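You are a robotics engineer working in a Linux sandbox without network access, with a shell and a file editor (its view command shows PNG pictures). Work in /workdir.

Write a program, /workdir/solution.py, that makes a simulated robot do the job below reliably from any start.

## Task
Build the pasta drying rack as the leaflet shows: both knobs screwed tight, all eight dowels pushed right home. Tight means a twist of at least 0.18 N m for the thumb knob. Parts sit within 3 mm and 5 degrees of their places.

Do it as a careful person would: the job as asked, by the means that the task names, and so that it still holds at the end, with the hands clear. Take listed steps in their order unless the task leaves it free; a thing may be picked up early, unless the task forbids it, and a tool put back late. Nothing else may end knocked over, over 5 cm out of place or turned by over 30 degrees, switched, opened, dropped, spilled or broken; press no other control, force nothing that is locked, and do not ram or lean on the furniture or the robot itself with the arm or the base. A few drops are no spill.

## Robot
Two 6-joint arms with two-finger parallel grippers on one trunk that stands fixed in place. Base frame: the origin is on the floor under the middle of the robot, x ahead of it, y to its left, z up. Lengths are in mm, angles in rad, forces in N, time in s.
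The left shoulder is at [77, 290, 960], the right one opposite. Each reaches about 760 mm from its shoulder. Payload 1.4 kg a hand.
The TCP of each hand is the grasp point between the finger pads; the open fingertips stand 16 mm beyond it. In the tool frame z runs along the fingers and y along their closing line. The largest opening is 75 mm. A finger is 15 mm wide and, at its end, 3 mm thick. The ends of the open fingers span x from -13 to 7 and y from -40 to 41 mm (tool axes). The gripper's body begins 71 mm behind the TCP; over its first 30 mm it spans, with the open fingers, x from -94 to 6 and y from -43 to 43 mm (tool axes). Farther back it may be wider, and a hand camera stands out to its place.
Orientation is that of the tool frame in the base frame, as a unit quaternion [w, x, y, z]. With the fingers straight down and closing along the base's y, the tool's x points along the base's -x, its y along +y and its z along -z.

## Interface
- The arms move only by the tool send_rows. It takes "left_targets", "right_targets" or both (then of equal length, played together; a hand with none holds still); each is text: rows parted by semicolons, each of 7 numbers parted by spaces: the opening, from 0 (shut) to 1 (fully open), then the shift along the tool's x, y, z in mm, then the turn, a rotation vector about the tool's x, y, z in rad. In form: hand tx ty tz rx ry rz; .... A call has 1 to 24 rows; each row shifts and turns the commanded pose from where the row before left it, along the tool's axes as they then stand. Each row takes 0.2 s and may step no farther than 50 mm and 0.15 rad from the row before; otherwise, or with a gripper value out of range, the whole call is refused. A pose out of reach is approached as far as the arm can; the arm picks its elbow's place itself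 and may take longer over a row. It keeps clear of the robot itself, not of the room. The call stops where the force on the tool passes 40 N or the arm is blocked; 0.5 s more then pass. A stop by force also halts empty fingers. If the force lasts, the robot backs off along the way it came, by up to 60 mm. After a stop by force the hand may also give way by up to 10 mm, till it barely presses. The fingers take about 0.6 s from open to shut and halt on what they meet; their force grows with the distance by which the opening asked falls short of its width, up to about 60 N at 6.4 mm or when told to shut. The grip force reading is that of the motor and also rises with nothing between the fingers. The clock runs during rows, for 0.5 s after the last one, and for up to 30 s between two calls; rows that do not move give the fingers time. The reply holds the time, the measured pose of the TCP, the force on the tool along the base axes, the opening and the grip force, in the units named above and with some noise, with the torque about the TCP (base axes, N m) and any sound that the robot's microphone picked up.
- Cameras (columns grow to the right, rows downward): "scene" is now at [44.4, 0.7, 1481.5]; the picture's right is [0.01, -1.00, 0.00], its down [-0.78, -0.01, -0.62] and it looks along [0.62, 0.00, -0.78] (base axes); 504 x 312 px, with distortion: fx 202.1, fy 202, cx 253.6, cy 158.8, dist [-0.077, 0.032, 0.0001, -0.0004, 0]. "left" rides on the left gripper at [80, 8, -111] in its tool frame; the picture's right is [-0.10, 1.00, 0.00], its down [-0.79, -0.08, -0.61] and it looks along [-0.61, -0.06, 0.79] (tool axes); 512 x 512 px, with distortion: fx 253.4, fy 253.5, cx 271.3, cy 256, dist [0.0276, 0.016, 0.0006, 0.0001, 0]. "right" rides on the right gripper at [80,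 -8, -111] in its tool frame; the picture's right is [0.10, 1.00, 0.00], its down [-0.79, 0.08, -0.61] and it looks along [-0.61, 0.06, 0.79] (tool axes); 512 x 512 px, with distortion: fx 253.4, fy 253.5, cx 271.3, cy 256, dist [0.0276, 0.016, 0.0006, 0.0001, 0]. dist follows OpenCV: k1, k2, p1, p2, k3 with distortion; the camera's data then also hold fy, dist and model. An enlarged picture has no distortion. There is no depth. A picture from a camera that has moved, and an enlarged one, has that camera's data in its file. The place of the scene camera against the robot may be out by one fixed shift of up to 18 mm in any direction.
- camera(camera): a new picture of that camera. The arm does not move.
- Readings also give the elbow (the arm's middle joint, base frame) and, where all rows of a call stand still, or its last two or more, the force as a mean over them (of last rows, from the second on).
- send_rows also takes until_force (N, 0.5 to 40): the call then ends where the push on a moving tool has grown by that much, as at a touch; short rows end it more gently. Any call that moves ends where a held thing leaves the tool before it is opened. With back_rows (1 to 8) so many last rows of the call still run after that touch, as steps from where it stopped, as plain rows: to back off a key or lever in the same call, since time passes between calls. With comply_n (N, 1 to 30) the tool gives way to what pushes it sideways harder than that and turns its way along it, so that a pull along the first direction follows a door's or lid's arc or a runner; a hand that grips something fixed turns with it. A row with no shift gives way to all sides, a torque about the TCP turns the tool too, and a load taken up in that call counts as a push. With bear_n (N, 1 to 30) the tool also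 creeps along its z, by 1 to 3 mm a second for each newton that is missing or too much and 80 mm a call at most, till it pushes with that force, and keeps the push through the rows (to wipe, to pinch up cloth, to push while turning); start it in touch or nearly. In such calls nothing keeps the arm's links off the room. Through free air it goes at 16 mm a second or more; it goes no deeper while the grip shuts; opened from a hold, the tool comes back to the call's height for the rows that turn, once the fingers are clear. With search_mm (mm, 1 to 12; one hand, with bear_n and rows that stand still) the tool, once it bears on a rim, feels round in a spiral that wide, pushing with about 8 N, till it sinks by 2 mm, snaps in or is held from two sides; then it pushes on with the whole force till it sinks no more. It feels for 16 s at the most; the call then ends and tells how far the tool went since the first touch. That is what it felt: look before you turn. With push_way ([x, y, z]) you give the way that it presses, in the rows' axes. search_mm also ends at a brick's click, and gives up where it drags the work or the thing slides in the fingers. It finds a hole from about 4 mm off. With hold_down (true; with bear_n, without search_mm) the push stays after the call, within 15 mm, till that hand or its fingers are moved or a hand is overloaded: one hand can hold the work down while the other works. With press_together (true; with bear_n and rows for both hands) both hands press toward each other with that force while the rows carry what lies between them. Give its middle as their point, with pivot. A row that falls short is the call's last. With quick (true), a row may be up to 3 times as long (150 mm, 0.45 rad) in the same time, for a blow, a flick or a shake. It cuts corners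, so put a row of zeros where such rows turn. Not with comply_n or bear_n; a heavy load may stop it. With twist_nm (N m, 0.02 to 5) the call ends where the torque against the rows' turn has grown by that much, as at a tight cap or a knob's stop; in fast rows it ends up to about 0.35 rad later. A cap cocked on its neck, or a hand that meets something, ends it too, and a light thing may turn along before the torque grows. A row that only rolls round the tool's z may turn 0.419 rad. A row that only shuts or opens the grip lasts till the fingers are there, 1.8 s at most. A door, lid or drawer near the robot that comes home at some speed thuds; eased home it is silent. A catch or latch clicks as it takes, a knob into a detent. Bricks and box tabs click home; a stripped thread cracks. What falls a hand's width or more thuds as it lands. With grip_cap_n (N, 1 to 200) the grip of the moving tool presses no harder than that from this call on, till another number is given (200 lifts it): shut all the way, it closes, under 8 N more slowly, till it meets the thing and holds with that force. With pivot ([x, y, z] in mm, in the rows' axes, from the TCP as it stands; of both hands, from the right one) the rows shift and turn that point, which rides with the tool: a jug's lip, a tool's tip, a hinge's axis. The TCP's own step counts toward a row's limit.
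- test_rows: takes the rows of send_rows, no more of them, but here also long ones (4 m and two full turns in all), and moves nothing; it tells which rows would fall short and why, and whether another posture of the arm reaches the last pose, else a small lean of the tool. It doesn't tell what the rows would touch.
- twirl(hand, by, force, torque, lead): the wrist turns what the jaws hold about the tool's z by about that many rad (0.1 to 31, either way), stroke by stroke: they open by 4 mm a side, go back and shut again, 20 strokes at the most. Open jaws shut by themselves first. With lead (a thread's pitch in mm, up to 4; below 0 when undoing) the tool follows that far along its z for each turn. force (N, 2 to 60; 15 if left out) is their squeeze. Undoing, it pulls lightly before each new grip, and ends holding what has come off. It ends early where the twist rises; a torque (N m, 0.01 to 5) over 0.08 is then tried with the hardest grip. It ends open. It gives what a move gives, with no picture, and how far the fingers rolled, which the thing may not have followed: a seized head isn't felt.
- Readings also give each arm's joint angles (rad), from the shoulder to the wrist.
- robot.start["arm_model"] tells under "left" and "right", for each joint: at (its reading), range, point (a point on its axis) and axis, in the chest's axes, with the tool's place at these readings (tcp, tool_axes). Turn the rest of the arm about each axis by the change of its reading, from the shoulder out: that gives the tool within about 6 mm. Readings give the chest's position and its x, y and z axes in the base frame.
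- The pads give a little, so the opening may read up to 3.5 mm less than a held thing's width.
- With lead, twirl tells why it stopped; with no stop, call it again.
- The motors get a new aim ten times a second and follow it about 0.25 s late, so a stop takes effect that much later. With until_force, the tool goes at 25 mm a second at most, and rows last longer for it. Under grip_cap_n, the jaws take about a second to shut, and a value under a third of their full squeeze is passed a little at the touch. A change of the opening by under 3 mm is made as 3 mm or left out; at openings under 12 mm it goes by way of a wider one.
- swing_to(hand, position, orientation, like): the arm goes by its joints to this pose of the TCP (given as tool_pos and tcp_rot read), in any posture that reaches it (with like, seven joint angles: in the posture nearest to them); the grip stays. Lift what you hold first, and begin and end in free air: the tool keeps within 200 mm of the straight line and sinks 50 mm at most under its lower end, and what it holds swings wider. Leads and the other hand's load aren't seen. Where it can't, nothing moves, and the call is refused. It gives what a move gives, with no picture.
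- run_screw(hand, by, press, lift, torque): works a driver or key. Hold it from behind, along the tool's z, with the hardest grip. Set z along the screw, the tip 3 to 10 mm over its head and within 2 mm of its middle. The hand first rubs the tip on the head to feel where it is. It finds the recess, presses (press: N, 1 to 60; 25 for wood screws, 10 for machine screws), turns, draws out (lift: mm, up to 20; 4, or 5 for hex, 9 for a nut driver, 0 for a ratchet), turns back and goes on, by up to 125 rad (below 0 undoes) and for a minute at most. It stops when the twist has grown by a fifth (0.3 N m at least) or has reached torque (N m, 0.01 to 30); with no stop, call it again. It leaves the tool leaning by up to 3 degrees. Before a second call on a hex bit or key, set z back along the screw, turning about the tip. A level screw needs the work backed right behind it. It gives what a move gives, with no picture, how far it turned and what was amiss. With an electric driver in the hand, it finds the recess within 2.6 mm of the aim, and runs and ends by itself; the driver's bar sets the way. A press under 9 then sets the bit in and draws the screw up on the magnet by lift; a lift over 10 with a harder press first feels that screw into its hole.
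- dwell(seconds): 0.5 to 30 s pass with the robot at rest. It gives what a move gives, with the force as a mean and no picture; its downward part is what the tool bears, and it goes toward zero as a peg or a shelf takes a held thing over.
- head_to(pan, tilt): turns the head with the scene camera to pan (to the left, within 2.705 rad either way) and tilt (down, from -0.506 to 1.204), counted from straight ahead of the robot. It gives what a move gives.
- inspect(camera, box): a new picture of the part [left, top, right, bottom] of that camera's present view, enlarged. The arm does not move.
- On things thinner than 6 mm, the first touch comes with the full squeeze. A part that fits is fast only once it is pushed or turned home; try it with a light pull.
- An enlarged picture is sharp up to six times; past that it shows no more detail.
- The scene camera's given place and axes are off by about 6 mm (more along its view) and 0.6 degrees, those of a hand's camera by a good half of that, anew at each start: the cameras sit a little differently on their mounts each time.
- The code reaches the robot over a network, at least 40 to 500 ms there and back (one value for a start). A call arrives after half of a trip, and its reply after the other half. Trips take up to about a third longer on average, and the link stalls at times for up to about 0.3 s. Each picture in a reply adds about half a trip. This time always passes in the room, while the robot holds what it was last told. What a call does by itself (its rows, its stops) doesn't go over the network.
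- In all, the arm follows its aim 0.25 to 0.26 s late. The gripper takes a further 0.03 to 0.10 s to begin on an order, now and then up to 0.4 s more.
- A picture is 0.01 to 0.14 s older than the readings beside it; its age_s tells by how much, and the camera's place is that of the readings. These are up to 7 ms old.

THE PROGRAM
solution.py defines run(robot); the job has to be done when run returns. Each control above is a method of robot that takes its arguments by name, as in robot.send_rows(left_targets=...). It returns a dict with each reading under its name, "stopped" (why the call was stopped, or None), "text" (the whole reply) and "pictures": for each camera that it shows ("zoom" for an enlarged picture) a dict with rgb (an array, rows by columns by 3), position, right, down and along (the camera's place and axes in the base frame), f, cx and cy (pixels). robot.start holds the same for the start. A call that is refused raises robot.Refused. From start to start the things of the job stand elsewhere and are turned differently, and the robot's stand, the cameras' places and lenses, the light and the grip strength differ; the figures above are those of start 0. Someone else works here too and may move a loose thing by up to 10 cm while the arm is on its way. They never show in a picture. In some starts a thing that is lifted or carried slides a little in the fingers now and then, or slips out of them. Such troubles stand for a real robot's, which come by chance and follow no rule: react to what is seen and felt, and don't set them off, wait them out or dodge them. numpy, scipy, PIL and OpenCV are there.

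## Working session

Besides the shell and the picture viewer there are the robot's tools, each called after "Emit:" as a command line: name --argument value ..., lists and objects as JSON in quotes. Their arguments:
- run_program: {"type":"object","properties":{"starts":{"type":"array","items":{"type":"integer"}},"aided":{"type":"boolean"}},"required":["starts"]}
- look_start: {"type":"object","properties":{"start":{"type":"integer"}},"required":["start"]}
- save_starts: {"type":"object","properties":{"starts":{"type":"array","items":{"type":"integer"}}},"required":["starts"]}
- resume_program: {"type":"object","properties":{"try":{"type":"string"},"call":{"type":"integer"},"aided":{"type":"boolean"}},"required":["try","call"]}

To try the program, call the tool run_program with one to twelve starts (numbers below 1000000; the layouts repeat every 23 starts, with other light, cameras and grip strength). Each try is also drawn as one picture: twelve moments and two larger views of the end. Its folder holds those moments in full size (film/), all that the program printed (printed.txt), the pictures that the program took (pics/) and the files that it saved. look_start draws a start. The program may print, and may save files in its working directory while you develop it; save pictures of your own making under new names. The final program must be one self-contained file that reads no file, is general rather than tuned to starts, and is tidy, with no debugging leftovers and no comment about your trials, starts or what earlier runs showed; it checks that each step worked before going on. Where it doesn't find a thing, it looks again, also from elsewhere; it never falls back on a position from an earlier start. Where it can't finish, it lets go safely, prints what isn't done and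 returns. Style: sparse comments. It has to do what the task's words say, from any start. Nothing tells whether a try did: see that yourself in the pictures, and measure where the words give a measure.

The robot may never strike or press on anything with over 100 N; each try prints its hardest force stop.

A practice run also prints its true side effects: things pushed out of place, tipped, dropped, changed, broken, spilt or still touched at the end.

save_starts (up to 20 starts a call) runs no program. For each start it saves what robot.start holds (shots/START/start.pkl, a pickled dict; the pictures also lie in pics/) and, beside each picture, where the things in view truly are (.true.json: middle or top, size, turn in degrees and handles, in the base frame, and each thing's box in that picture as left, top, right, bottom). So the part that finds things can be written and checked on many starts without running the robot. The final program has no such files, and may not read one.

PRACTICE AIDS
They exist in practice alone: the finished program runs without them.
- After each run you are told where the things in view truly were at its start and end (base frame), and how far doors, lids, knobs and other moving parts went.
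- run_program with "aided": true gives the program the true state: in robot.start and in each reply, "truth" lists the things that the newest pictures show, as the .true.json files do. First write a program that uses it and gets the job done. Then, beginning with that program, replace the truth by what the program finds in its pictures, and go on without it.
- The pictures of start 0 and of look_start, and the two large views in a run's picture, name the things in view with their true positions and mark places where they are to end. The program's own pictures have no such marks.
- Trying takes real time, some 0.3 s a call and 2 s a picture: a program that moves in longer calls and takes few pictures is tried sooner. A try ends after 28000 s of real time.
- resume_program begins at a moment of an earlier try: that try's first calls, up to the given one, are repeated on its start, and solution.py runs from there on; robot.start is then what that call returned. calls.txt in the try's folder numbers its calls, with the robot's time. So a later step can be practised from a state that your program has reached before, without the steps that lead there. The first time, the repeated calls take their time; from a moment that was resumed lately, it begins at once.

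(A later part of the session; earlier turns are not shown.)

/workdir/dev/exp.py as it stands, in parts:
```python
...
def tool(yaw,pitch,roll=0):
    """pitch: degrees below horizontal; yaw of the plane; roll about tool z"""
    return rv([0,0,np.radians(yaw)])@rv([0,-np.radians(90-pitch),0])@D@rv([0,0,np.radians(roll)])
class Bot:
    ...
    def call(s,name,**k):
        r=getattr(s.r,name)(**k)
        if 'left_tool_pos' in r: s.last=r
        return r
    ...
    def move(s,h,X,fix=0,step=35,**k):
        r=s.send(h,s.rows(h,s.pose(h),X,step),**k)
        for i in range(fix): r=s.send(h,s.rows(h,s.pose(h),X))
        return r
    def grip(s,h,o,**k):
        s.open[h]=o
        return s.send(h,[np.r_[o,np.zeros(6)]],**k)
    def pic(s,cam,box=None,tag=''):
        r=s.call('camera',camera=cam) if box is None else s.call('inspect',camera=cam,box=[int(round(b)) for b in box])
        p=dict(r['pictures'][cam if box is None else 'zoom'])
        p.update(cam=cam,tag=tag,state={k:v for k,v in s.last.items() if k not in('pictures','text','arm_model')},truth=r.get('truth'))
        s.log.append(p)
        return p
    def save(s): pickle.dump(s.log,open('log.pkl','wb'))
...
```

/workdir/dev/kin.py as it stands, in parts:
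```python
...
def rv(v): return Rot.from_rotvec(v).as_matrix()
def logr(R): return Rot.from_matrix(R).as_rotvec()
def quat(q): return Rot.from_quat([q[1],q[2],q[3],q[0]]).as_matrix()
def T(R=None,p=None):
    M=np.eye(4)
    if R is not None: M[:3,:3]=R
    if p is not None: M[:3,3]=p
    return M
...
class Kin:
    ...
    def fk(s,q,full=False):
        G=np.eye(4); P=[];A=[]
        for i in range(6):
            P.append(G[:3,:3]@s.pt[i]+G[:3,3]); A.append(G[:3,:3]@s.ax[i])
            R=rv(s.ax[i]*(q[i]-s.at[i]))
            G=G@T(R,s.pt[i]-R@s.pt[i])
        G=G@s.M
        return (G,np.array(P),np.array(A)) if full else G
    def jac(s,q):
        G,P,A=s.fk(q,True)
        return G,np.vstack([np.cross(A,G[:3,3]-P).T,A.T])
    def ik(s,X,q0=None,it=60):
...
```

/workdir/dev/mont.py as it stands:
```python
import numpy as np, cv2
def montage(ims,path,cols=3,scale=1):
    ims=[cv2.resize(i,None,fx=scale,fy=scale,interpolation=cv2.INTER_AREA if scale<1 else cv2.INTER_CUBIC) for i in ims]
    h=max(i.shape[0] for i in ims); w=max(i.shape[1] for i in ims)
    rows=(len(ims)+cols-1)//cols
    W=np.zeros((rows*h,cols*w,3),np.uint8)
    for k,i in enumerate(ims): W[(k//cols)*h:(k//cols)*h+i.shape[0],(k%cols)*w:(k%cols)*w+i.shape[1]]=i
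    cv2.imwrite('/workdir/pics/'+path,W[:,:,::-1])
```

View /workdir/pics/m.png

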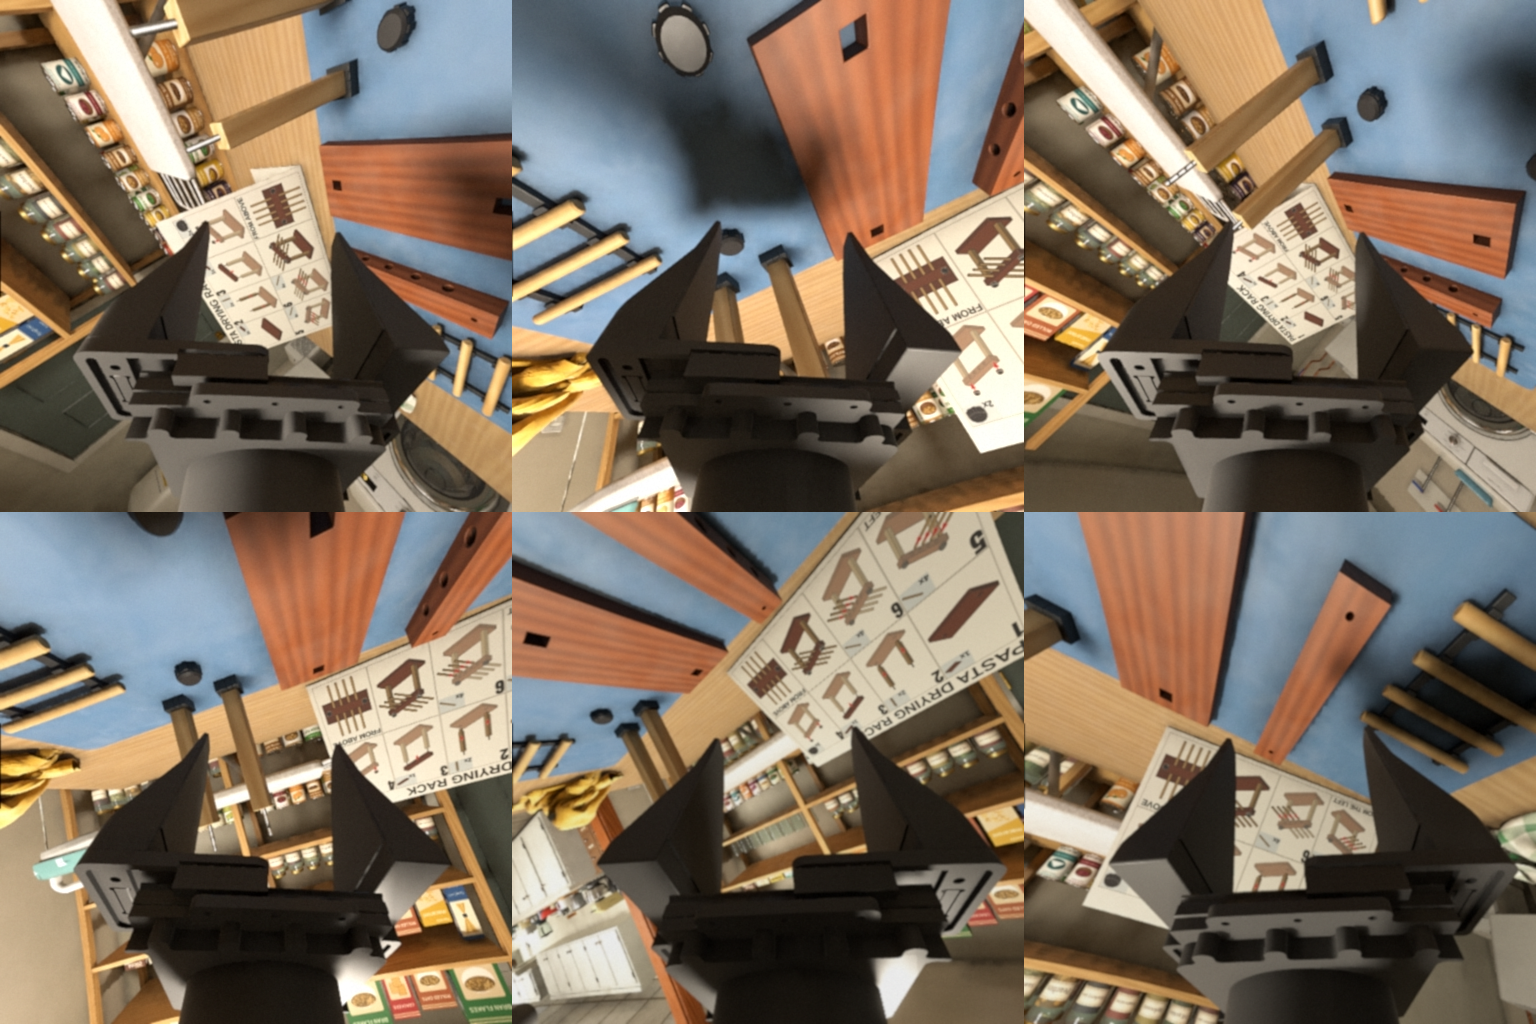

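```bash
cd /workdir/dev; cat > vis0.py <<'E'
import numpy as np, cv2
from kin import *
class View:
    def __init__(s,p):
        s.rgb=np.ascontiguousarray(p['rgb']); s.h,s.w=s.rgb.shape[:2]
        R=np.array([p['right'],p['down'],p['along']],float).T
        u,_,v=np.linalg.svd(R)
        s.given=T(u@v,p['position']); s.C=s.given.copy()
        s.f=np.array([p['f'],p.get('fy',p['f'])]); s.c=np.array([p['cx'],p['cy']],float)
        s.k=np.array(p.get('dist',np.zeros(5)),float)
        s.img=s.rgb.astype(np.float32)
        s.mask=None
    def pix(s,Xc):
        z=np.maximum(Xc[...,2],1e-3); x=Xc[...,0]/z; y=Xc[...,1]/z
        r=np.minimum(x*x+y*y,4); k1,k2,p1,p2,k3=s.k
        g=1+r*(k1+r*(k2+r*k3))
        return np.stack([x*g+2*p1*x*y+p2*(r+2*x*x),y*g+p1*(r+2*y*y)+2*p2*x*y],-1)*s.f+s.c
    def project(s,X,C=None):
        C=s.C if C is None else C
        return s.pix((np.asarray(X,float)-C[:3,3])@C[:3,:3])
    def rays(s,uv):
        K=np.array([[s.f[0],0,s.c[0]],[0,s.f[1],s.c[1]],[0,0,1]])
        n=cv2.undistortPoints(np.asarray(uv,float).reshape(-1,1,2),K,s.k).reshape(-1,2)
        return np.c_[n,np.ones(len(n))]@s.C[:3,:3].T
    def on_plane(s,uv,z):
        d=s.rays(uv); o=s.C[:3,3]
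        return o+d*((z-o[2])/d[:,2])[:,None]
def box_edges(lo,hi,eye,step):
    P=[];Tn=[]
    for a in range(3):
        b,c=(a+1)%3,(a+2)%3
        n=max(2,int((hi[a]-lo[a])/step)); t=lo[a]+(np.arange(n)+.5)/n*(hi[a]-lo[a])
        for sb,vb in((-1,lo[b]),(1,hi[b])):
            for sc,vc in((-1,lo[c]),(1,hi[c])):
                fb=sb*(eye[b]-vb)>0; fc=sc*(eye[c]-vc)>0
                if not(fb or fc): continue
                p=np.zeros((n,3)); p[:,a]=t; p[:,b]=vb; p[:,c]=vc
                P.append(p); Tn.append(np.tile(np.eye(3)[a],(n,1)))
    return np.vstack(P),np.vstack(Tn)
def hidden(P,eye,X,lo,hi):
    R=X[:3,:3]; p=(P-X[:3,3])@R; e=(eye-X[:3,3])@R; d=e-p
    d=np.where(np.abs(d)<1e-9,1e-9,d)
    t1=(np.array(lo)+.3-p)/d; t2=(np.array(hi)-.3-p)/d
    a=np.minimum(t1,t2).max(1); b=np.maximum(t1,t2).min(1)
    return (b>np.maximum(a,0))&(a<1)
def profiles(v,uv,n,reach):
    t=np.c_[-n[:,1],n[:,0]]; s=np.arange(-reach-2,reach+2.01,1.0)
    acc=0
    for o in(-2,-1,0,1,2):
        q=(uv+o*t)[:,None]+s[None,:,None]*n[:,None]
        acc=acc+cv2.remap(v.img,q[...,0].astype(np.float32),q[...,1].astype(np.float32),cv2.INTER_LINEAR,borderMode=cv2.BORDER_REPLICATE)
    pr=acc/5
    g=np.linalg.norm(pr[:,2:]-pr[:,:-2],axis=2)/2
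    return s[1:-1],g
def find_edges(v,uv,n,reach):
    s,g=profiles(v,uv,n,reach)
    m=g[:,1:-1]; pk=(m>=g[:,:-2])&(m>g[:,2:])&(m>4)
    sc=np.where(pk,np.minimum(m,25)*np.exp(-.5*(s[1:-1]/(0.6*reach))**2),0)
    i=sc.argmax(1); r=np.arange(len(i)); ok=sc[r,i]>0
    a,b,c=g[r,i],g[r,i+1],g[r,i+2]
    return s[i+1]+0.5*(a-c)/np.minimum(a-2*b+c,-1e-6),ok,b
E
cat > cal0.py <<'E'
import pickle,sys
from vis0 import *
from mont import *
from scipy.optimize import least_squares
np.set_printoptions(precision=2,suppress=True,linewidth=200)
def world(truth):
    O=[]
    for t in truth:
        if 'yaw' not in t: continue
        X=T(rv([0,0,np.radians(t['yaw']+90)]),t['centre'])
        if 'foot' in t['name']: O.append((X,[-125,-60,-10],[125,60,10]))
        if 'beam' in t['name']: O.append((X,[-120,-22,-15],[120,22,15]))
        if 'post' in t['name']: O.append((X,[-12,-12,-90],[12,12,70]))
    return O
def samples(v,O,step=4):
    eye=v.C[:3,3]; P=[];Tn=[];I=[]
    for k,(X,lo,hi) in enumerate(O):
        p,t=box_edges(lo,hi,(eye-X[:3,3])@X[:3,:3],step)
        if hi[2]==70: k_=np.abs(t[:,2])>.5; p,t=p[k_],t[k_]
        P.append(p@X[:3,:3].T+X[:3,3]); Tn.append(t@X[:3,:3].T); I+=[k]*len(p)
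    P=np.vstack(P);Tn=np.vstack(Tn);I=np.array(I)
    ok=((P-eye)@v.C[:3,2])>20
    for X,lo,hi in O: ok&=~hidden(P,eye,X,lo,hi)
    uv=v.project(P); ok&=(uv>4).all(1)&(uv<[v.w-5,v.h-5]).all(1)
    if v.mask is not None: ok[ok]&=~v.mask[uv[ok,1].astype(int),uv[ok,0].astype(int)]
    P,Tn,uv=P[ok],Tn[ok],uv[ok]
    t=v.project(P+Tn*.1)-uv; t/=np.linalg.norm(t,axis=1)[:,None]
    return P,uv,np.c_[-t[:,1],t[:,0]],I[ok]
def coarse(v,O):
    P,uv,n,_=samples(v,O,6)
    g=cv2.GaussianBlur(v.img,(0,0),2)
    gx=cv2.Sobel(g,-1,1,0)/8; gy=cv2.Sobel(g,-1,0,1)/8
    best=(0,None)
    Xc=(P-v.C[:3,3])@v.C[:3,:3]
    a=np.radians(np.arange(-7,7.1,.7)); W=np.array(np.meshgrid(a,a,a[::2])).reshape(3,-1).T
    Rs=Rot.from_rotvec(W).as_matrix()
    q=v.pix(np.einsum('nj,kji->kni',Xc,Rs)); x=np.clip(q[...,0]+.5,0,v.w-1).astype(int); y=np.clip(q[...,1]+.5,0,v.h-1).astype(int)
    sc=np.minimum(np.linalg.norm(gx[y,x]*n[:,:1]+gy[y,x]*n[:,1:],axis=2),12).mean(1)
    v.C=v.C@T(Rs[sc.argmax()])
def fit(v,O):
    for reach in(10,8,6,4,3,3):
        P,uv,n,I=samples(v,O)
        d,ok,g=find_edges(v,uv,n,reach); P,uv,n,d=P[ok],uv[ok],n[ok],d[ok]
        def res(x): return np.r_[((v.project(P,v.C@T(rv(x[:3]/200),x[3:]))-uv)*n).sum(1)-d,x*0.01]
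        o=least_squares(res,np.zeros(6),loss='cauchy',f_scale=reach/6)
        v.C=v.C@T(rv(o.x[:3]/200),o.x[3:])
    return np.median(np.abs(o.fun[:-6])),len(P),ok.mean(),np.sqrt(np.diag(np.linalg.inv(o.jac.T@o.jac)))
def draw(v,O):
    im=v.rgb.copy()
    for u in samples(v,O,5)[1]: cv2.circle(im,tuple((u*16).astype(int)),10,(0,255,0),-1,cv2.LINE_AA,4)
    return im
if __name__=='__main__':
    L=pickle.load(open(f'../runs/{sys.argv[1]}/log.pkl','rb'))
    tr={}
    for p in L:
        for t in p['truth']: tr[t['name'],tuple(t['centre'])]=t
    O=world(tr.values()); out=[];ims=[]
    for cam in('right','left'):
        S=[p for p in L if p['cam']==cam and p['tag']=='cal']
        m=np.median([p['rgb'].max(2) for p in S],0)<60; m[:200]=0; m[400:]=1
        m=cv2.dilate(m.astype(np.uint8),np.ones((13,13)))>0
        for p in S:
            v=View(p); v.mask=m
            coarse(v,O); r=fit(v,O)
            X=T(quat(p['state'][cam+'_tcp_rot']),p['state'][cam+'_tool_pos'])
            E=v.C@np.linalg.inv(v.given)
            print(cam,'%.2f %d %.2f'%r[:3],'sd%.1f'%r[3].max(),v.C[:3,3]-v.given[:3,3],np.degrees(logr(E[:3,:3])),'tcp',(E@X)[:3,3]-X[:3,3])
            out.append((cam,p['state'],v.given,v.C,r)); ims.append(draw(v,O))
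    pickle.dump(out,open(f'cal_{sys.argv[1]}.pkl','wb'))
    montage(ims[::9],'m.png')
E
python3 cal0.py 006_start1
```

```text
right 0.30 524 1.00 sd1.1 [ 2.81 -6.44  1.21] [-2.19  1.74 -0.02] tcp [ 1.28 -8.44 -4.73]
right 0.22 429 1.00 sd0.6 [-1.74 -2.27  1.52] [-1.89  1.72  0.03] tcp [-4.31 -5.06 -1.12]
right 0.31 628 0.98 sd0.9 [ 1.01 -8.69  1.57] [-1.94  1.96  0.08] tcp [-0.29 -9.71 -4.8 ]
right 0.23 434 1.00 sd0.8 [-2.87 -6.71 -4.77] [-2.06  1.16  0.1 ] tcp [-3.3  -7.28 -6.86]
right 0.23 420 1.00 sd0.9 [-2.16 -1.63 -4.01] [-2.15  0.91 -0.17] tcp [-3.38 -4.43 -3.55]
right 0.21 316 0.99 sd3.0 [ -4.01 -12.01  20.53] [-2.46  2.75  0.77] tcp [-10.14 -16.13  15.67]
right 0.33 649 0.97 sd1.6 [-1.3  -6.95  3.91] [-1.96  1.85 -0.58] tcp [-2.55 -9.66 -0.46]
right 0.28 729 0.97 sd1.2 [ 1.74 -7.88  4.77] [-1.79  2.1  -0.2 ] tcp [ -0.41 -10.24  -0.66]
right 0.17 510 1.00 sd1.2 [-1.33  0.18  4.22] [-2.07  1.35 -0.4 ] tcp [-3.84 -4.03  2.93]
right 0.21 546 1.00 sd1.1 [-0.53 -9.02  0.87] [-2.27  1.83 -0.03] tcp [ -1.7  -10.58  -5.77]
right 0.50 374 0.98 sd1.8 [-5.65 -6.17  4.14] [-1.51  1.8  -1.25] tcp [-6.63 -8.95  1.33]
right 0.22 592 1.00 sd0.6 [-0.16 -7.81 -2.48] [-2.16  1.16 -0.01] tcp [-0.75 -8.92 -6.44]
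right 0.24 585 1.00 sd0.6 [-0.38 -8.43 -0.92] [-1.9   1.82  0.2 ] tcp [-1.96 -9.47 -6.61]
right 0.24 544 1.00 sd2.1 [-4.74 -5.38 -1.44] [-1.46  1.8   0.29] tcp [-5.66 -5.27 -6.69]
right 0.26 550 1.00 sd1.9 [ 4.08 -5.8   7.65] [-2.36  1.84 -0.42] tcp [  1.54 -10.08   3.23]
right 0.20 589 1.00 sd0.6 [-0.36 -4.36 -6.95] [-2.22  0.8  -0.13] tcp [-1.45 -7.36 -6.69]
right 0.22 408 1.00 sd0.6 [-3.58 -5.35 -6.76] [-2.15  0.97  0.33] tcp [-3.75 -5.38 -7.75]
right 0.26 542 1.00 sd1.3 [-1.28 -6.84  4.69] [-1.89  1.72 -0.02] tcp [-3.58 -9.42 -0.32]
right 0.21 494 1.00 sd0.7 [ 2.75 -9.44  0.89] [-2.47  1.73 -0.17] tcp [  1.19 -12.3   -5.52]
right 0.27 484 1.00 sd1.1 [-3.94 -6.93 -4.9 ] [-1.55  1.13  0.56] tcp [-4.04 -5.98 -7.11]
right 0.32 451 1.00 sd2.1 [-4.45 -2.54  0.08] [-0.73  1.8   0.25] tcp [-5.64 -2.44 -3.99]
right 0.26 576 1.00 sd0.6 [-3.02 -8.66 -2.19] [-1.87  1.58  0.02] tcp [-3.78 -9.49 -7.2 ]
right 0.30 497 1.00 sd1.3 [ 0.15 -8.8   4.85] [-2.09  1.47 -0.39] tcp [ -1.54 -12.45   0.17]
right 0.16 476 1.00 sd0.8 [-0.7  -8.56 -1.56] [-1.53  2.08  0.58] tcp [-2.24 -8.04 -7.52]
right 0.29 605 1.00 sd0.9 [ 0.76 -6.51  4.26] [-2.14  1.51 -0.39] tcp [ -0.92 -10.05  -0.3 ]
right 0.23 360 1.00 sd2.3 [ 0.82 -5.21 -0.22] [-1.04  2.3   0.57] tcp [-0.73 -4.72 -5.01]
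left 0.30 552 1.00 sd1.9 [-1.38  0.38  0.93] [ 0.16 -0.91 -0.87] tcp [-2.15 -1.37  2.63]
left 0.11 403 0.90 sd0.6 [-0.48  5.46 -1.09] [-0.75 -0.93 -1.12] tcp [1.37 2.3  0.31]
left 0.22 461 1.00 sd0.6 [0.71 3.73 0.68] [-0.81 -0.23 -0.85] tcp [1.23 0.96 0.92]
left 0.26 720 1.00 sd0.5 [-0.78 -1.56  1.18] [ 0.04 -1.01 -1.05] tcp [-1.97 -3.29  2.78]
left 0.37 717 0.99 sd1.4 [-1.92  3.61 -2.42] [-0.29 -1.42 -0.92] tcp [0.29 1.45 0.22]
left 0.38 665 0.99 sd1.3 [-1.86  0.53  0.04] [-0.07 -1.05 -0.92] tcp [-2.02 -1.53  2.41]
left 0.13 452 1.00 sd1.0 [-2.31  5.98  0.95] [-0.61 -0.82 -1.24] tcp [0.22 3.15 1.57]
left 0.15 391 1.00 sd2.0 [-0.54  8.56  2.14] [-1.24 -0.59 -0.68] tcp [1.46 5.67 1.  ]
left 0.33 336 0.99 sd1.4 [ 0.36 -3.75  1.84] [-0.09  0.19 -0.72] tcp [-1.11 -4.15  1.92]
left 0.18 515 0.99 sd0.7 [-0.19  3.07 -1.2 ] [-0.36 -1.13 -1.07] tcp [1.46 0.43 1.04]
left 0.17 493 1.00 sd1.0 [ 0.6   6.1  -2.25] [-1.49 -1.01 -0.66] tcp [ 2.82  2.29 -1.46]
left 0.21 581 1.00 sd1.0 [1.21 2.02 0.28] [-1.09  0.06 -0.85] tcp [ 0.45 -1.07  1.04]
left 0.26 451 0.97 sd0.6 [-0.41  3.43  1.27] [ 0.25 -0.9  -1.15] tcp [-0.21  0.76  3.4 ]
left 0.22 533 0.99 sd0.9 [-2.01 -1.02 -2.17] [-0.65 -0.87 -0.58] tcp [-1.24 -2.79 -0.38]
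left 0.37 741 0.99 sd1.5 [-0.58 -0.24 -0.7 ] [-0.3  -1.22 -1.04] tcp [-0.77 -2.29  1.76]
left 0.26 454 0.97 sd1.6 [-1.62 -1.57 -1.6 ] [-0.61 -0.92 -0.66] tcp [-0.69 -3.42  0.12]
left 0.25 704 1.00 sd0.9 [-0.18  5.2  -1.97] [-0.96 -0.88 -0.82] tcp [ 1.36  2.17 -0.51]
left 0.23 578 0.96 sd0.8 [-0.46  1.87  0.18] [-0.26 -0.58 -1.07] tcp [-0.73 -0.71  1.65]
left 0.20 411 0.91 sd1.1 [ 0.93  2.18 -2.46] [-0.96 -0.77 -1.18] tcp [ 1.57 -1.37 -0.66]
left 0.17 508 0.97 sd0.7 [0.31 5.01 0.9 ] [-0.62 -0.41 -0.77] tcp [1.6  2.79 1.04]
left 0.32 707 1.00 sd0.9 [0.07 3.07 0.93] [-0.71 -0.42 -0.9 ] tcp [0.79 0.38 1.62]
left 0.18 493 0.96 sd0.8 [-0.57  5.54 -0.86] [-1.01 -0.79 -1.11] tcp [ 1.24  2.05 -0.04]
left 0.27 606 0.94 sd0.8 [-2.74 -3.5   0.6 ] [ 0.01 -1.02 -0.71] tcp [-3.19 -4.39  1.88]
left 0.20 477 1.00 sd0.7 [ 1.6   1.69 -0.72] [-0.89 -0.26 -0.85] tcp [ 1.48 -1.16  0.26]
left 0.19 358 0.99 sd0.7 [-3.39  4.58  3.53] [-0.37 -0.2  -1.29] tcp [-1.49  1.97  3.39]
left 0.24 416 0.95 sd0.9 [0.46 4.59 0.28] [-0.94 -0.46 -0.84] tcp [1.57 1.6  0.7 ]
```

View /workdir/pics/m.png

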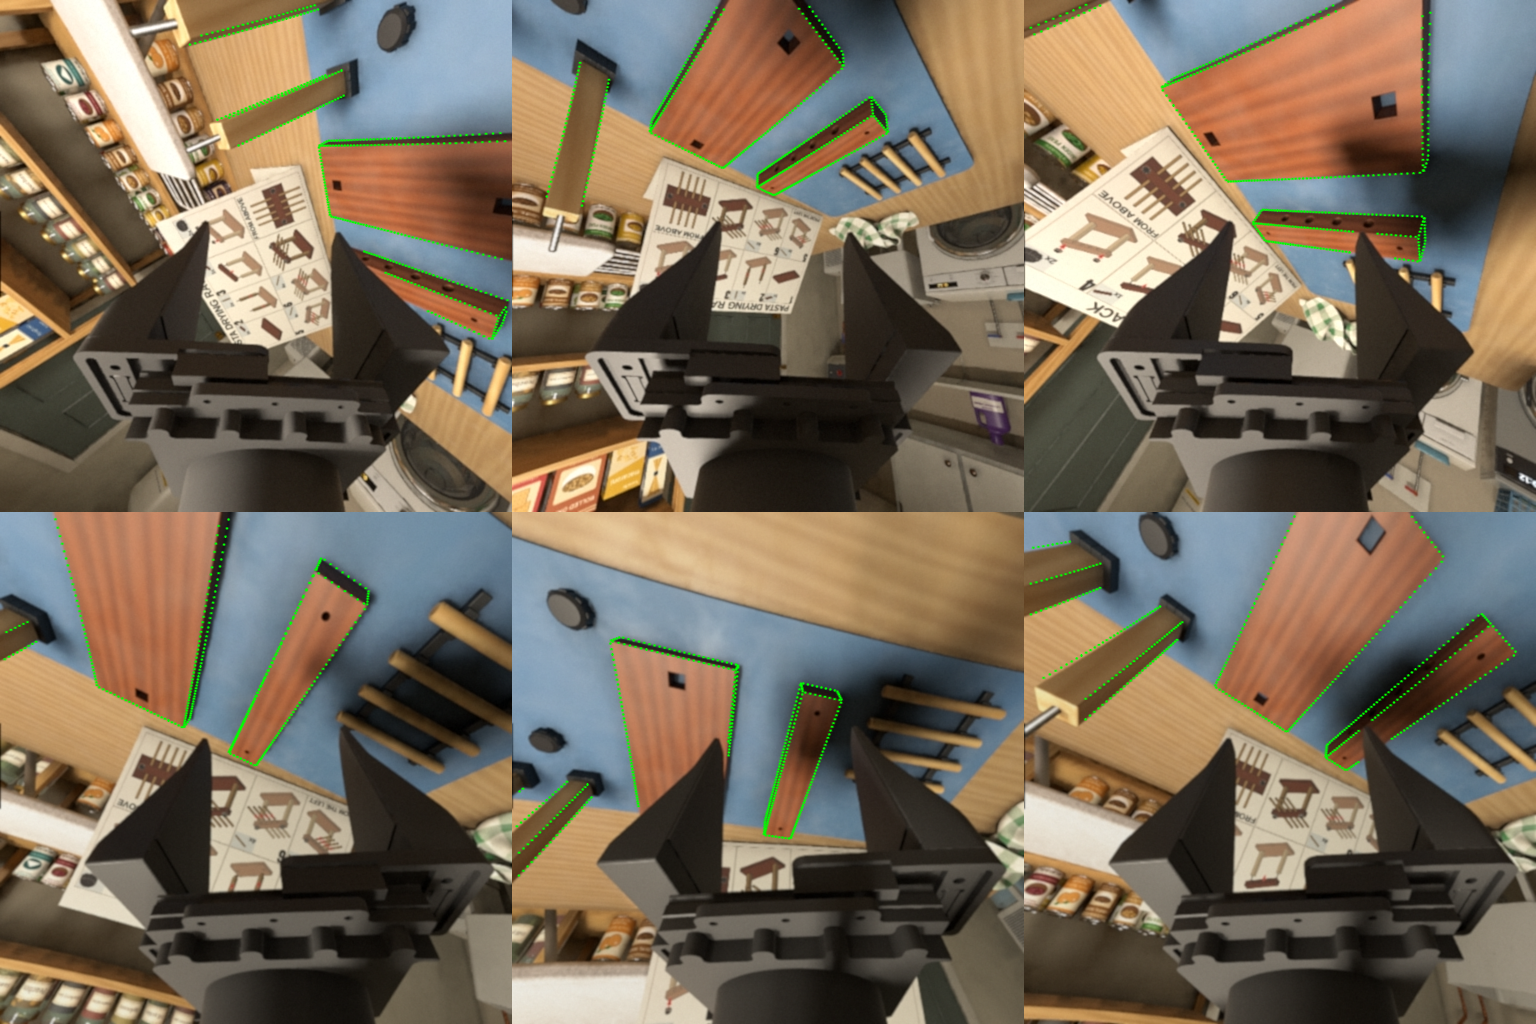

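```bash
cd /workdir/dev; cat > cal1.py <<'E'
import pickle,sys
from kin import *
from scipy.optimize import least_squares
np.set_printoptions(precision=2,suppress=True,linewidth=200)
run=sys.argv[1]
out=pickle.load(open(f'cal_{run}.pkl','rb'))
st=pickle.load(open(f'../shots/{run.split("start")[1]}/start.pkl','rb'))
def grav(k,q):
    G,P,A=k.fk(q,True)
    com=[(P[1]+P[2])/2,(P[2]+P[3])/2,(P[3]+P[4])/2,(P[4]+P[5])/2,(G@[-30,0,-100,1])[:3]]
    m=[1.4,1.0,0.45,0.4,0.75]
    tau=np.zeros(6)
    for j in range(6):
        for l in range(5):
            if l+1>=j: tau[j]+=A[j]@np.cross(com[l]-P[j],[0,0,-9.81*m[l]])/1000
    return tau
for cam in('right','left'):
    k=Kin(st,cam); S=[o for o in out if o[0]==cam and o[4][3].max()<2.2]
    Q=np.array([np.array(o[1][cam+'_joint angles'])[J] for o in S])
    Qa=np.array([np.array(o[1][cam+'_joint angles'])[J] for o in out if o[0]==cam])
    dq=np.sign(np.diff(np.vstack([k.at,Qa]),axis=0))[[o[4][3].max()<2.2 for o in out if o[0]==cam]]
    tau=np.array([grav(k,q) for q in Q])
    M=[np.linalg.inv(k.fk(q))@o[2] for q,o in zip(Q,S)]
    print(cam,'mount',np.mean([m[:3,3] for m in M],0),np.std([m[:3,3] for m in M],0))
    print('tau',tau.mean(0),tau.std(0))
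    for mode in range(5):
        def res(x,full=False):
            r=[]
            for q,o,m,t,s in zip(Q,S,M,tau,dq):
                d=x[:6]+(mode>=1)*x[12:18]*t+(mode in(2,4))*x[18:24]*np.tanh(t/0.05)+(mode>=3)*x[24:30]*s
                C=k.fk(q+np.radians(d))@m@T(rv(np.radians(x[6:9])),x[9:12])
                c=(o[3]@[0,-80,280,1])[:3]; cl=np.linalg.inv(o[3])@np.r_[c,1]
                r.append(np.r_[(C@cl)[:3]-c,np.degrees(logr(C[:3,:3]@o[3][:3,:3].T))*3])
            r=np.array(r)
            if full: return r
            return np.r_[r.ravel(),x*0.15]
        o=least_squares(res,np.zeros(30),loss='soft_l1')
        r=res(o.x,True); print(mode,'rms',r[:,:3].std(0),r[:,3:].std(0)/3)
        print('   off',o.x[:6],'mount',o.x[6:12],'\n   comp',o.x[12:18],'play',o.x[18:24],'dir',o.x[24:30])
E
python3 cal1.py 006_start1
```

```text
right mount [  80.31   -7.79 -110.66] [0.51 0.45 0.31]
tau [ 0.    9.08  5.91  0.85 -0.08 -0.  ] [0.   2.27 0.27 0.26 0.12 0.04]
0 rms [1.64 1.74 1.43] [0.26 0.22 0.38]
   off [-0.5   1.24 -1.25  2.4   0.32 -0.6 ] mount [ 0.13  0.26  0.4  -1.05  0.22 -4.62] 
   comp [0. 0. 0. 0. 0. 0.] play [0. 0. 0. 0. 0. 0.] dir [0. 0. 0. 0. 0. 0.]
1 rms [1.46 1.9  1.35] [0.28 0.18 0.36]
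   off [-0.47  0.8  -1.76  2.27  0.33 -0.72] mount [ 0.16  0.17  0.52 -0.77 -0.43 -3.65] 
   comp [ 0.    0.03  0.09  0.33 -0.02  2.42] play [0. 0. 0. 0. 0. 0.] dir [0. 0. 0. 0. 0. 0.]
2 rms [1.52 1.79 1.32] [0.3  0.19 0.33]
   off [-0.46  0.41 -0.91  1.15  0.32 -0.76] mount [ 0.13  0.11  0.53 -0.71 -0.46 -3.61] 
   comp [ 0.    0.02  0.09  0.33  1.82 -1.25] play [ 0.    0.41 -0.91  1.15 -0.32  0.25] dir [0. 0. 0. 0. 0. 0.]
3 rms [1.31 1.37 1.33] [0.27 0.21 0.35]
   off [-0.45  1.01 -1.89  2.48  0.27 -1.21] mount [ 0.12 -0.15  0.82  0.26  0.31 -3.94] 
   comp [ 0.    0.01  0.12 -0.1   0.33  1.18] play [ 0. -0. -0. -0. -0.  0.] dir [-0.16  0.02  0.03 -0.09  0.04 -0.04]
4 rms [1.33 1.24 1.31] [0.27 0.22 0.33]
   off [-0.45  0.53 -0.91  1.26  0.28 -1.24] mount [ 0.1  -0.2   0.83  0.34  0.26 -3.93] 
   comp [-0.    0.01  0.11 -0.12  1.94 -1.01] play [-0.    0.53 -0.91  1.26 -0.27  0.15] dir [-0.14  0.01  0.03 -0.1   0.06 -0.04]
left mount [  80.03    7.68 -111.31] [0.42 0.48 0.29]
tau [ 0.    6.76  5.63  0.62  0.02 -0.  ] [0.   2.48 0.3  0.37 0.08 0.03]
0 rms [0.88 0.93 1.12] [0.25 0.17 0.18]
   off [-0.31 -0.68  1.1  -1.03 -0.8  -0.76] mount [-0.13 -0.27  0.13  0.31  2.79  0.96] 
   comp [0. 0. 0. 0. 0. 0.] play [0. 0. 0. 0. 0. 0.] dir [0. 0. 0. 0. 0. 0.]
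1 rms [0.68 0.83 0.62] [0.23 0.2  0.12]
   off [-0.27 -2.11  1.3  -1.05 -0.74 -0.47] mount [ 0.11 -0.46  0.3   0.93  1.64  3.54] 
   comp [-0.    0.1  -0.01  0.54  1.14  2.75] play [0. 0. 0. 0. 0. 0.] dir [0. 0. 0. 0. 0. 0.]
2 rms [0.63 0.82 0.61] [0.22 0.19 0.12]
   off [-0.27 -1.03  0.65 -1.29 -0.73 -0.49] mount [ 0.1  -0.44  0.27  0.89  1.73  3.38] 
   comp [ 0.    0.1  -0.    0.47  0.43  0.2 ] play [ 0.   -1.02  0.65  0.26  0.07  0.18] dir [0. 0. 0. 0. 0. 0.]
3 rms [0.66 0.44 0.58] [0.27 0.19 0.09]
   off [-0.26 -1.99  1.1  -0.98 -0.76 -0.69] mount [ 0.08 -0.31  0.14  0.41  1.56  3.26] 
   comp [0.   0.09 0.02 0.46 1.94 1.75] play [ 0.  0.  0. -0. -0.  0.] dir [-0.1   0.03 -0.   -0.04 -0.01  0.  ]
4 rms [0.61 0.43 0.58] [0.26 0.18 0.09]
   off [-0.25 -0.97  0.53 -1.22 -0.75 -0.72] mount [ 0.08 -0.3   0.1   0.39  1.68  3.12] 
   comp [0.   0.09 0.03 0.37 1.22 0.58] play [-0.   -0.97  0.53  0.27  0.07  0.1 ] dir [-0.1   0.04  0.01 -0.03 -0.    0.01]
```

```bash
cd /workdir; cat > solution.py <<'E'
import sys; sys.path.insert(0,'/workdir/dev')
from exp import *
CAL={'right':([-0.5,1.24,-1.25,2.4,0.32,-0.6],[0.13,0.26,0.4,-1.05,0.22,-4.62]),'left':([-0.31,-0.68,1.1,-1.03,-0.8,-0.76],[-0.13,-0.27,0.13,0.31,2.79,0.96])}
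def run(robot):
    b=Bot(robot)
    def go(h,X,fix=1,**k):
        q,e=b.kin[h].ik(X,b.q(h))
        if e>1: print('unreachable',h,X[:3,3],e)
        b.move(h,b.kin[h].fk(q-np.radians(CAL[h][0])),fix,**k)
    def zoom(h,P,half,tag):
        if h=='scene': p=b.scene; uv=project(p,P)[0]
        else:
            p=b.pic(h,tag=tag+'_full'); q=b.q(h); k=b.kin[h]
            E=k.fk(q)@np.linalg.inv(k.fk(q+np.radians(CAL[h][0])))
            uv=project(p,(E@np.r_[P,1])[:3])[0]
        uv=np.clip(uv,half,np.array(p['rgb'].shape[1::-1])-half)
        b.pic(h,np.r_[uv-half,uv+half],tag=tag)
    b.call('head_to',pan=0.1,tilt=0.95); b.scene=b.pic('scene')
    go('right',T(tool(0,60),[400,-60,900]))
    go('right',T(tool(0,80),[430,40,860])); zoom('right',[386,14,760],50,'knob')
    go('right',T(tool(0,80),[440,108,850])); zoom('right',[431,108,772],45,'socket')
    go('right',T(tool(70,55),[490,150,850])); zoom('right',[525,241,767],110,'beamside');zoom('right',[545,241,767],45,'beamside2')
    go('right',T(tool(0,60),[400,-60,900]))
    go('right',T(tool(0,80),[440,-160,850])); zoom('right',[431,-135,766],60,'dowelend'); zoom('right',[431,-192,766],130,'dowels')
    go('right',T(tool(0,60),[400,-60,900]))
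    go('right',T(tool(0,40),[540,-22,1000])); zoom('right',[606,-22,955],70,'stud')
    go('right',T(tool(0,45),[530,-22,860])); zoom('right',[606,-22,765],45,'holder')
    go('right',T(tool(0,45),[606,-22,860]))
    b.pic('right',tag='pre')
    r=b.grip('right',0); print(r['text'])
    go('right',T(tool(0,45),[606,-22,900]),step=10); print(b.last['right_ft_force'])
    go('right',T(tool(0,45),[500,40,920]))
    zoom('right',[500,40,830],45,'tenon')
    zoom('scene',[500,40,830],20,'tenon_s')
    go('left',T(tool(-30,50,0),[380,230,900]))
    go('left',T(tool(-60,40,0),[450,140,880]))
    zoom('left',[500,40,830],45,'tenon_l')
    zoom('left',[500,40,920],200,'post_l')
    b.save()
E
```

```text
(no output)
```

Emit:
run_program --starts '[1]' --aided true

```text
start 1: the program ran to its end; ended at 52 s after 55 calls; force stops 0; side effects: none; picture: runs/007_start1/film.png
truly, at the start (base frame, mm): pasta rack foot middle [526.0, 108.0, 762.0], turned -90.0 degrees; pasta rack post middle [606.0, -22.0, 864.0], turned -90.0 degrees; pasta rack post middle [606.0, -102.0, 864.0], turned -90.0 degrees; pasta rack beam middle [525.0, 263.0, 767.0], turned -90.0 degrees; drying dowel middle [390.0, 408.0, 766.0], turned -180.0 degrees; drying dowel middle [430.0, 408.0, 766.0], turned -180.0 degrees; drying dowel middle [470.0, 408.0, 766.0], turned -180.0 degrees; drying dowel middle [510.0, 408.0, 766.0], turned -180.0 degrees; drying dowel middle [391.0, -192.0, 766.0], turned -180.0 degrees; drying dowel middle [431.0, -192.0, 766.0], turned -180.0 degrees; drying dowel middle [471.0, -192.0, 766.0], turned -180.0 degrees; drying dowel middle [511.0, -192.0, 766.0], turned -180.0 degrees; thumb knob middle [542.0, -51.0, 760.0], turned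 -103.0 degrees; thumb knob middle [386.0, 14.0, 760.0], turned -91.0 degrees; yellow t-shirt middle [610.0, -447.0, 772.0], its own corners (two of the hem, then the upper outer ends) [[615.0, -526.0, 741.0], [606.0, -454.0, 741.0], [709.0, -398.0, 741.0], [534.0, -502.0, 741.0]], the middle of its top edge [633.0, -363.0, 745.0], 20% lying open
truly, at the end (base frame, mm): pasta rack foot middle [526.0, 108.0, 762.0], turned -90.0 degrees; pasta rack post middle [606.0, -13.0, 864.0], turned -90.0 degrees; pasta rack post middle [606.0, -102.0, 864.0], turned -90.0 degrees; pasta rack beam middle [525.0, 263.0, 767.0], turned -90.0 degrees; drying dowel middle [390.0, 408.0, 766.0], turned -180.0 degrees; drying dowel middle [430.0, 408.0, 766.0], turned -180.0 degrees; drying dowel middle [470.0, 408.0, 766.0], turned -180.0 degrees; drying dowel middle [510.0, 408.0, 766.0], turned -180.0 degrees; drying dowel middle [391.0, -192.0, 766.0], turned -180.0 degrees; drying dowel middle [431.0, -192.0, 766.0], turned -180.0 degrees; drying dowel middle [471.0, -192.0, 766.0], turned -180.0 degrees; drying dowel middle [511.0, -192.0, 766.0], turned -180.0 degrees; thumb knob middle [542.0, -51.0, 760.0], turned -103.0 degrees; thumb knob middle [386.0, 14.0, 760.0], turned -91.0 degrees; blue work board middle [506.0, 108.0, 754.0], turned -90.0 degrees; pasta rack leaflet middle [806.0, 313.0, 873.0], turned -84.0 degrees
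unreachable right [440. 108. 850.] 36.63695892919473
unreachable right [490. 150. 850.] 6.168945133962253
clock: 37.7
left_tool_pos: [224.1, 503.0, 972.7]
left_tcp_rot: [0.003, 0.0, 1.0, 0.006]
left_ft_force: [-0.3, 0.7, -0.4]
left_mean force: [-0.14, 0.11, -0.18]
left_moment: [0.01, -0.02, 0.01]
left_grip_width: 75.0
left_finger_force: 0.2
left_joint angles: [-0.77, 0.059, 0.0, 1.792, 1.278, 1.576, -0.768]
left_elbow: [85.9, 324.7, 1224.0]
right_tool_pos: [610.3, -30.0, 867.3]
right_tcp_rot: [0.394, -0.014, 0.919, -0.017]
right_ft_force: [9.0, 3.1, 0.5]
right_mean force: [-3.28, -3.61, -0.11]
right_moment: [-0.36, -0.13, 0.35]
right_grip_width: 38.4
right_finger_force: 51.6
right_joint angles: [0.539, 0.972, 0.0, 0.997, 0.449, 1.97, 0.354]
right_elbow: [264.0, -178.0, 1108.9]
right joints allow a turn about the tool's z of: [1.571, -2.443]
chest position: [0.0, 0.1, 960.0]
chest axes: [[1.0, 0.0, 0.0], [0.0, 1.0, 0.0], [0.0, 0.0, 1.0]]
head pan, tilt: [0.099, 0.949]
[-7.1, -10.5, -14.8]
stopped stopped in row 4 (right hand): the held thing left the tool; the commanded pose is now the measured one
```

```bash
cd /workdir/dev; python3 - <<'E'
import pickle
from mont import *
L=pickle.load(open('../runs/007_start1/log.pkl','rb'))
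print([(i,p['tag']) for i,p in enumerate(L)])
montage([p['rgb'] for p in L if p['tag'] in('knob','socket','beamside','beamside2','dowelend','dowels','stud','holder','pre')],'m.png')
E
```

```text
[(0, ''), (1, 'knob_full'), (2, 'knob'), (3, 'socket_full'), (4, 'socket'), (5, 'beamside_full'), (6, 'beamside'), (7, 'beamside2_full'), (8, 'beamside2'), (9, 'dowelend_full'), (10, 'dowelend'), (11, 'dowels_full'), (12, 'dowels'), (13, 'stud_full'), (14, 'stud'), (15, 'holder_full'), (16, 'holder'), (17, 'pre'), (18, 'tenon_full'), (19, 'tenon'), (20, 'tenon_s'), (21, 'tenon_l_full'), (22, 'tenon_l'), (23, 'post_l_full'), (24, 'post_l')]
```

View /workdir/pics/m.png

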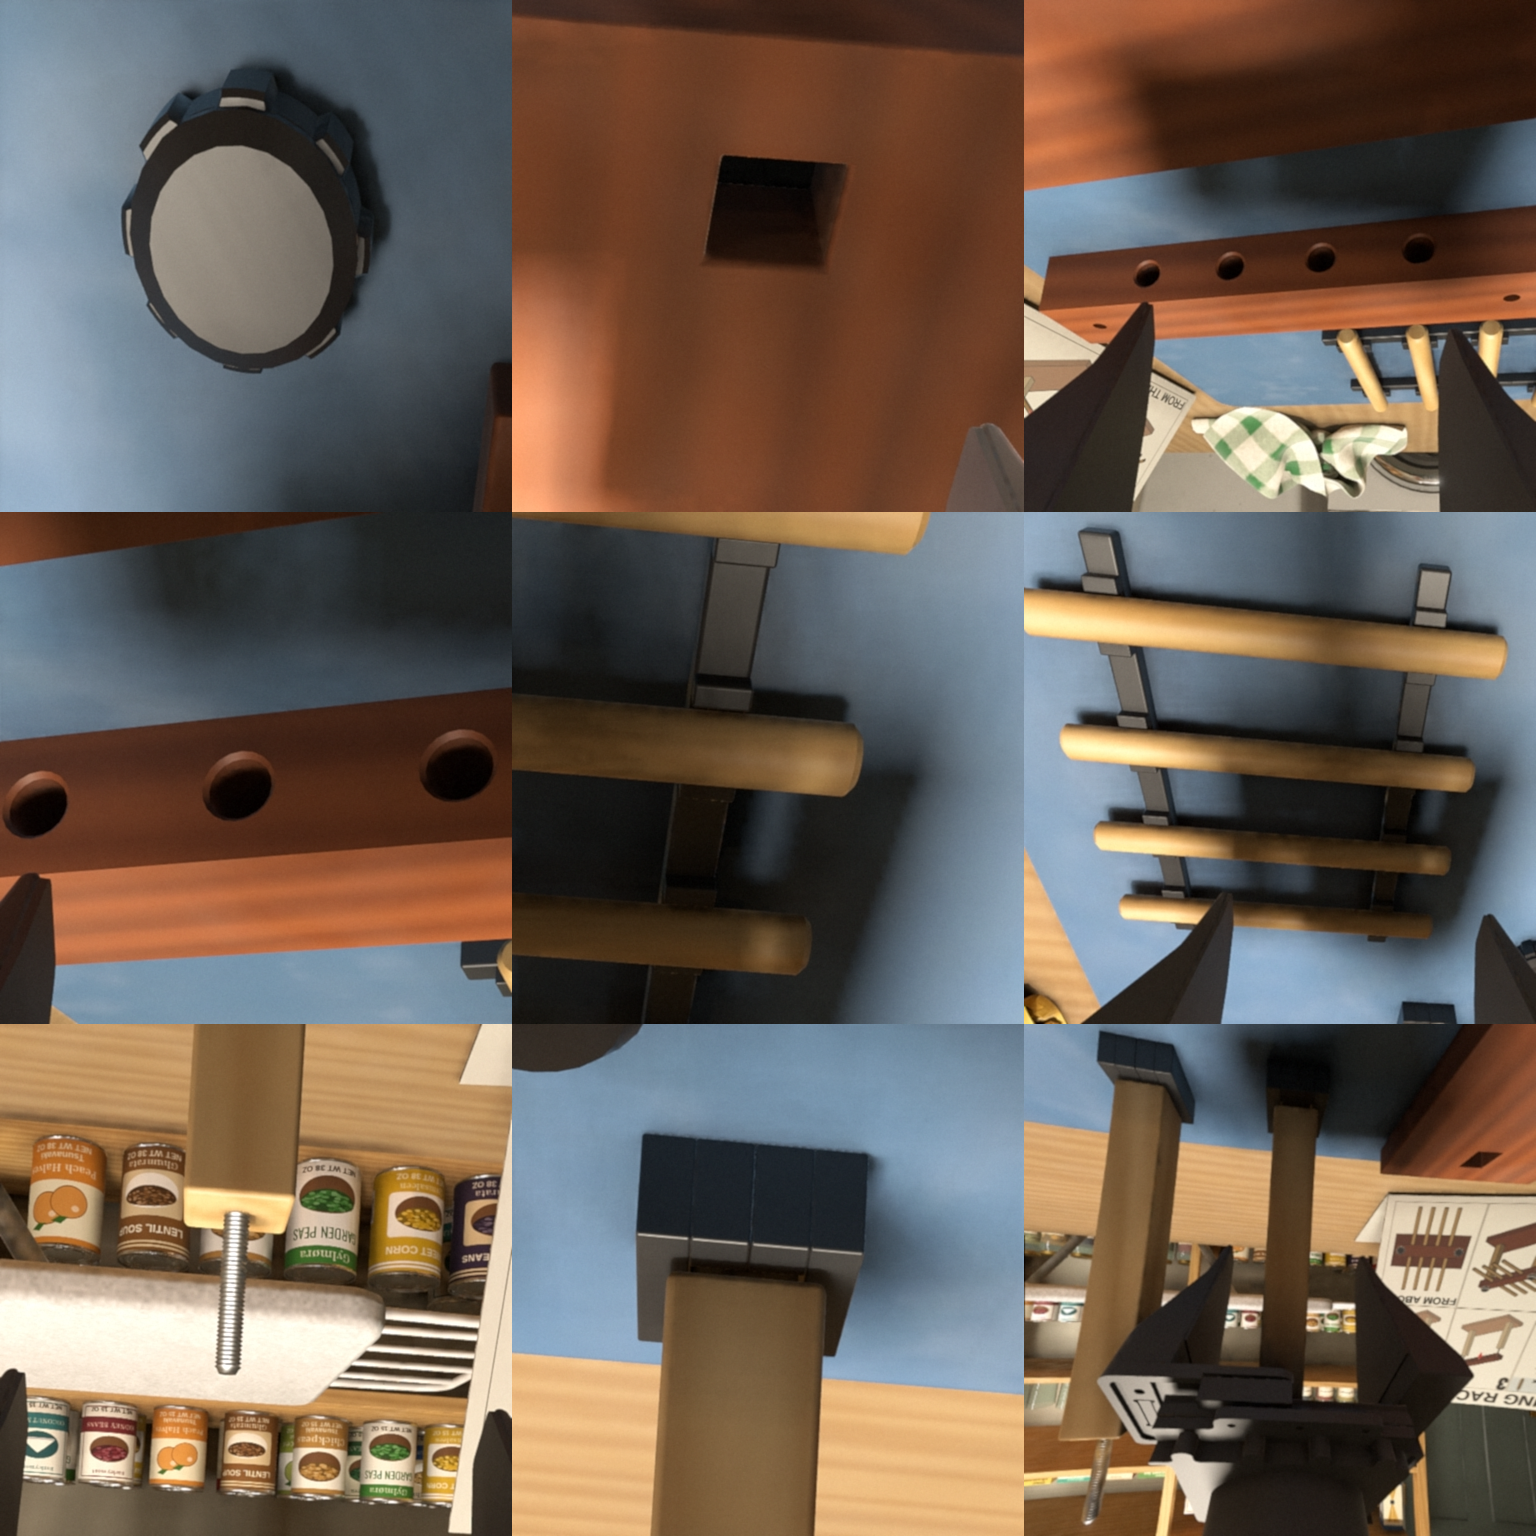

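```bash
cd /workdir; cat > solution.py <<'E'
import sys; sys.path.insert(0,'/workdir/dev')
from exp import *
CAL={'right':([-0.5,1.24,-1.25,2.4,0.32,-0.6],[0.13,0.26,0.4,-1.05,0.22,-4.62]),'left':([-0.31,-0.68,1.1,-1.03,-0.8,-0.76],[-0.13,-0.27,0.13,0.31,2.79,0.96])}
def run(robot):
    b=Bot(robot)
    def go(h,X,fix=1,**k):
        q,e=b.kin[h].ik(X,b.q(h))
        if e>1: print('unreachable',h,X[:3,3],e)
        b.move(h,b.kin[h].fk(q-np.radians(CAL[h][0])),fix,**k)
    def zoom(h,P,half,tag):
        if h=='scene': p=b.scene; uv=project(p,P)[0]
        else:
            p=b.pic(h,tag=tag+'_full'); q=b.q(h); k=b.kin[h]
            E=k.fk(q)@np.linalg.inv(k.fk(q+np.radians(CAL[h][0])))
            uv=project(p,(E@np.r_[P,1])[:3])[0]
        uv=np.clip(uv,half,np.array(p['rgb'].shape[1::-1])-half)
        b.pic(h,np.r_[uv-half,uv+half],tag=tag)
    b.call('head_to',pan=0.0,tilt=0.95); b.scene=b.pic('scene')
    go('left',T(tool(-30,50,0),[380,230,900]))
    go('left',T(tool(-70,35,0),[400,200,900]))
    for k,(R,P) in enumerate([(tool(0,0,0),[520,-80,1040]),(tool(0,0,90),[520,-80,1040]),(tool(0,0,-90),[520,-80,1040]),(tool(0,45,0),[470,-60,900]),(tool(0,90,0),[360,-60,880])]):
        go('right',T(R,P))
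        c=(T(R,P)@[-10,0,-90,1])[:3]
        b.pic('left',tag='g%d'%k); zoom('scene',c,85,'gs%d'%k)
        if k in(1,2,3):
            b.grip('right',0); b.pic('left',tag='gc%d'%k); zoom('scene',c,85,'gsc%d'%k); b.pic('right',tag='own_closed'); b.grip('right',1)
    go('right',T(tool(0,45),[530,-22,915]))
    go('right',T(tool(0,45),[606,-22,915]))
    b.pic('right',tag='pre')
    r=b.grip('right',0); print(r['right_grip_width'],r['right_finger_force'])
    go('right',T(tool(0,45),[606,-22,950]),step=10); print(b.last['right_ft_force'])
    go('right',T(tool(0,45),[480,40,980]))
    zoom('scene',[480,40,830],25,'tenon_s')
    go('left',T(tool(-60,40,0),[400,170,860]))
    zoom('left',[480,40,830],45,'tenon_l')
    b.pic('right',tag='held')
    b.save()
E
```

```text
(no output)
```

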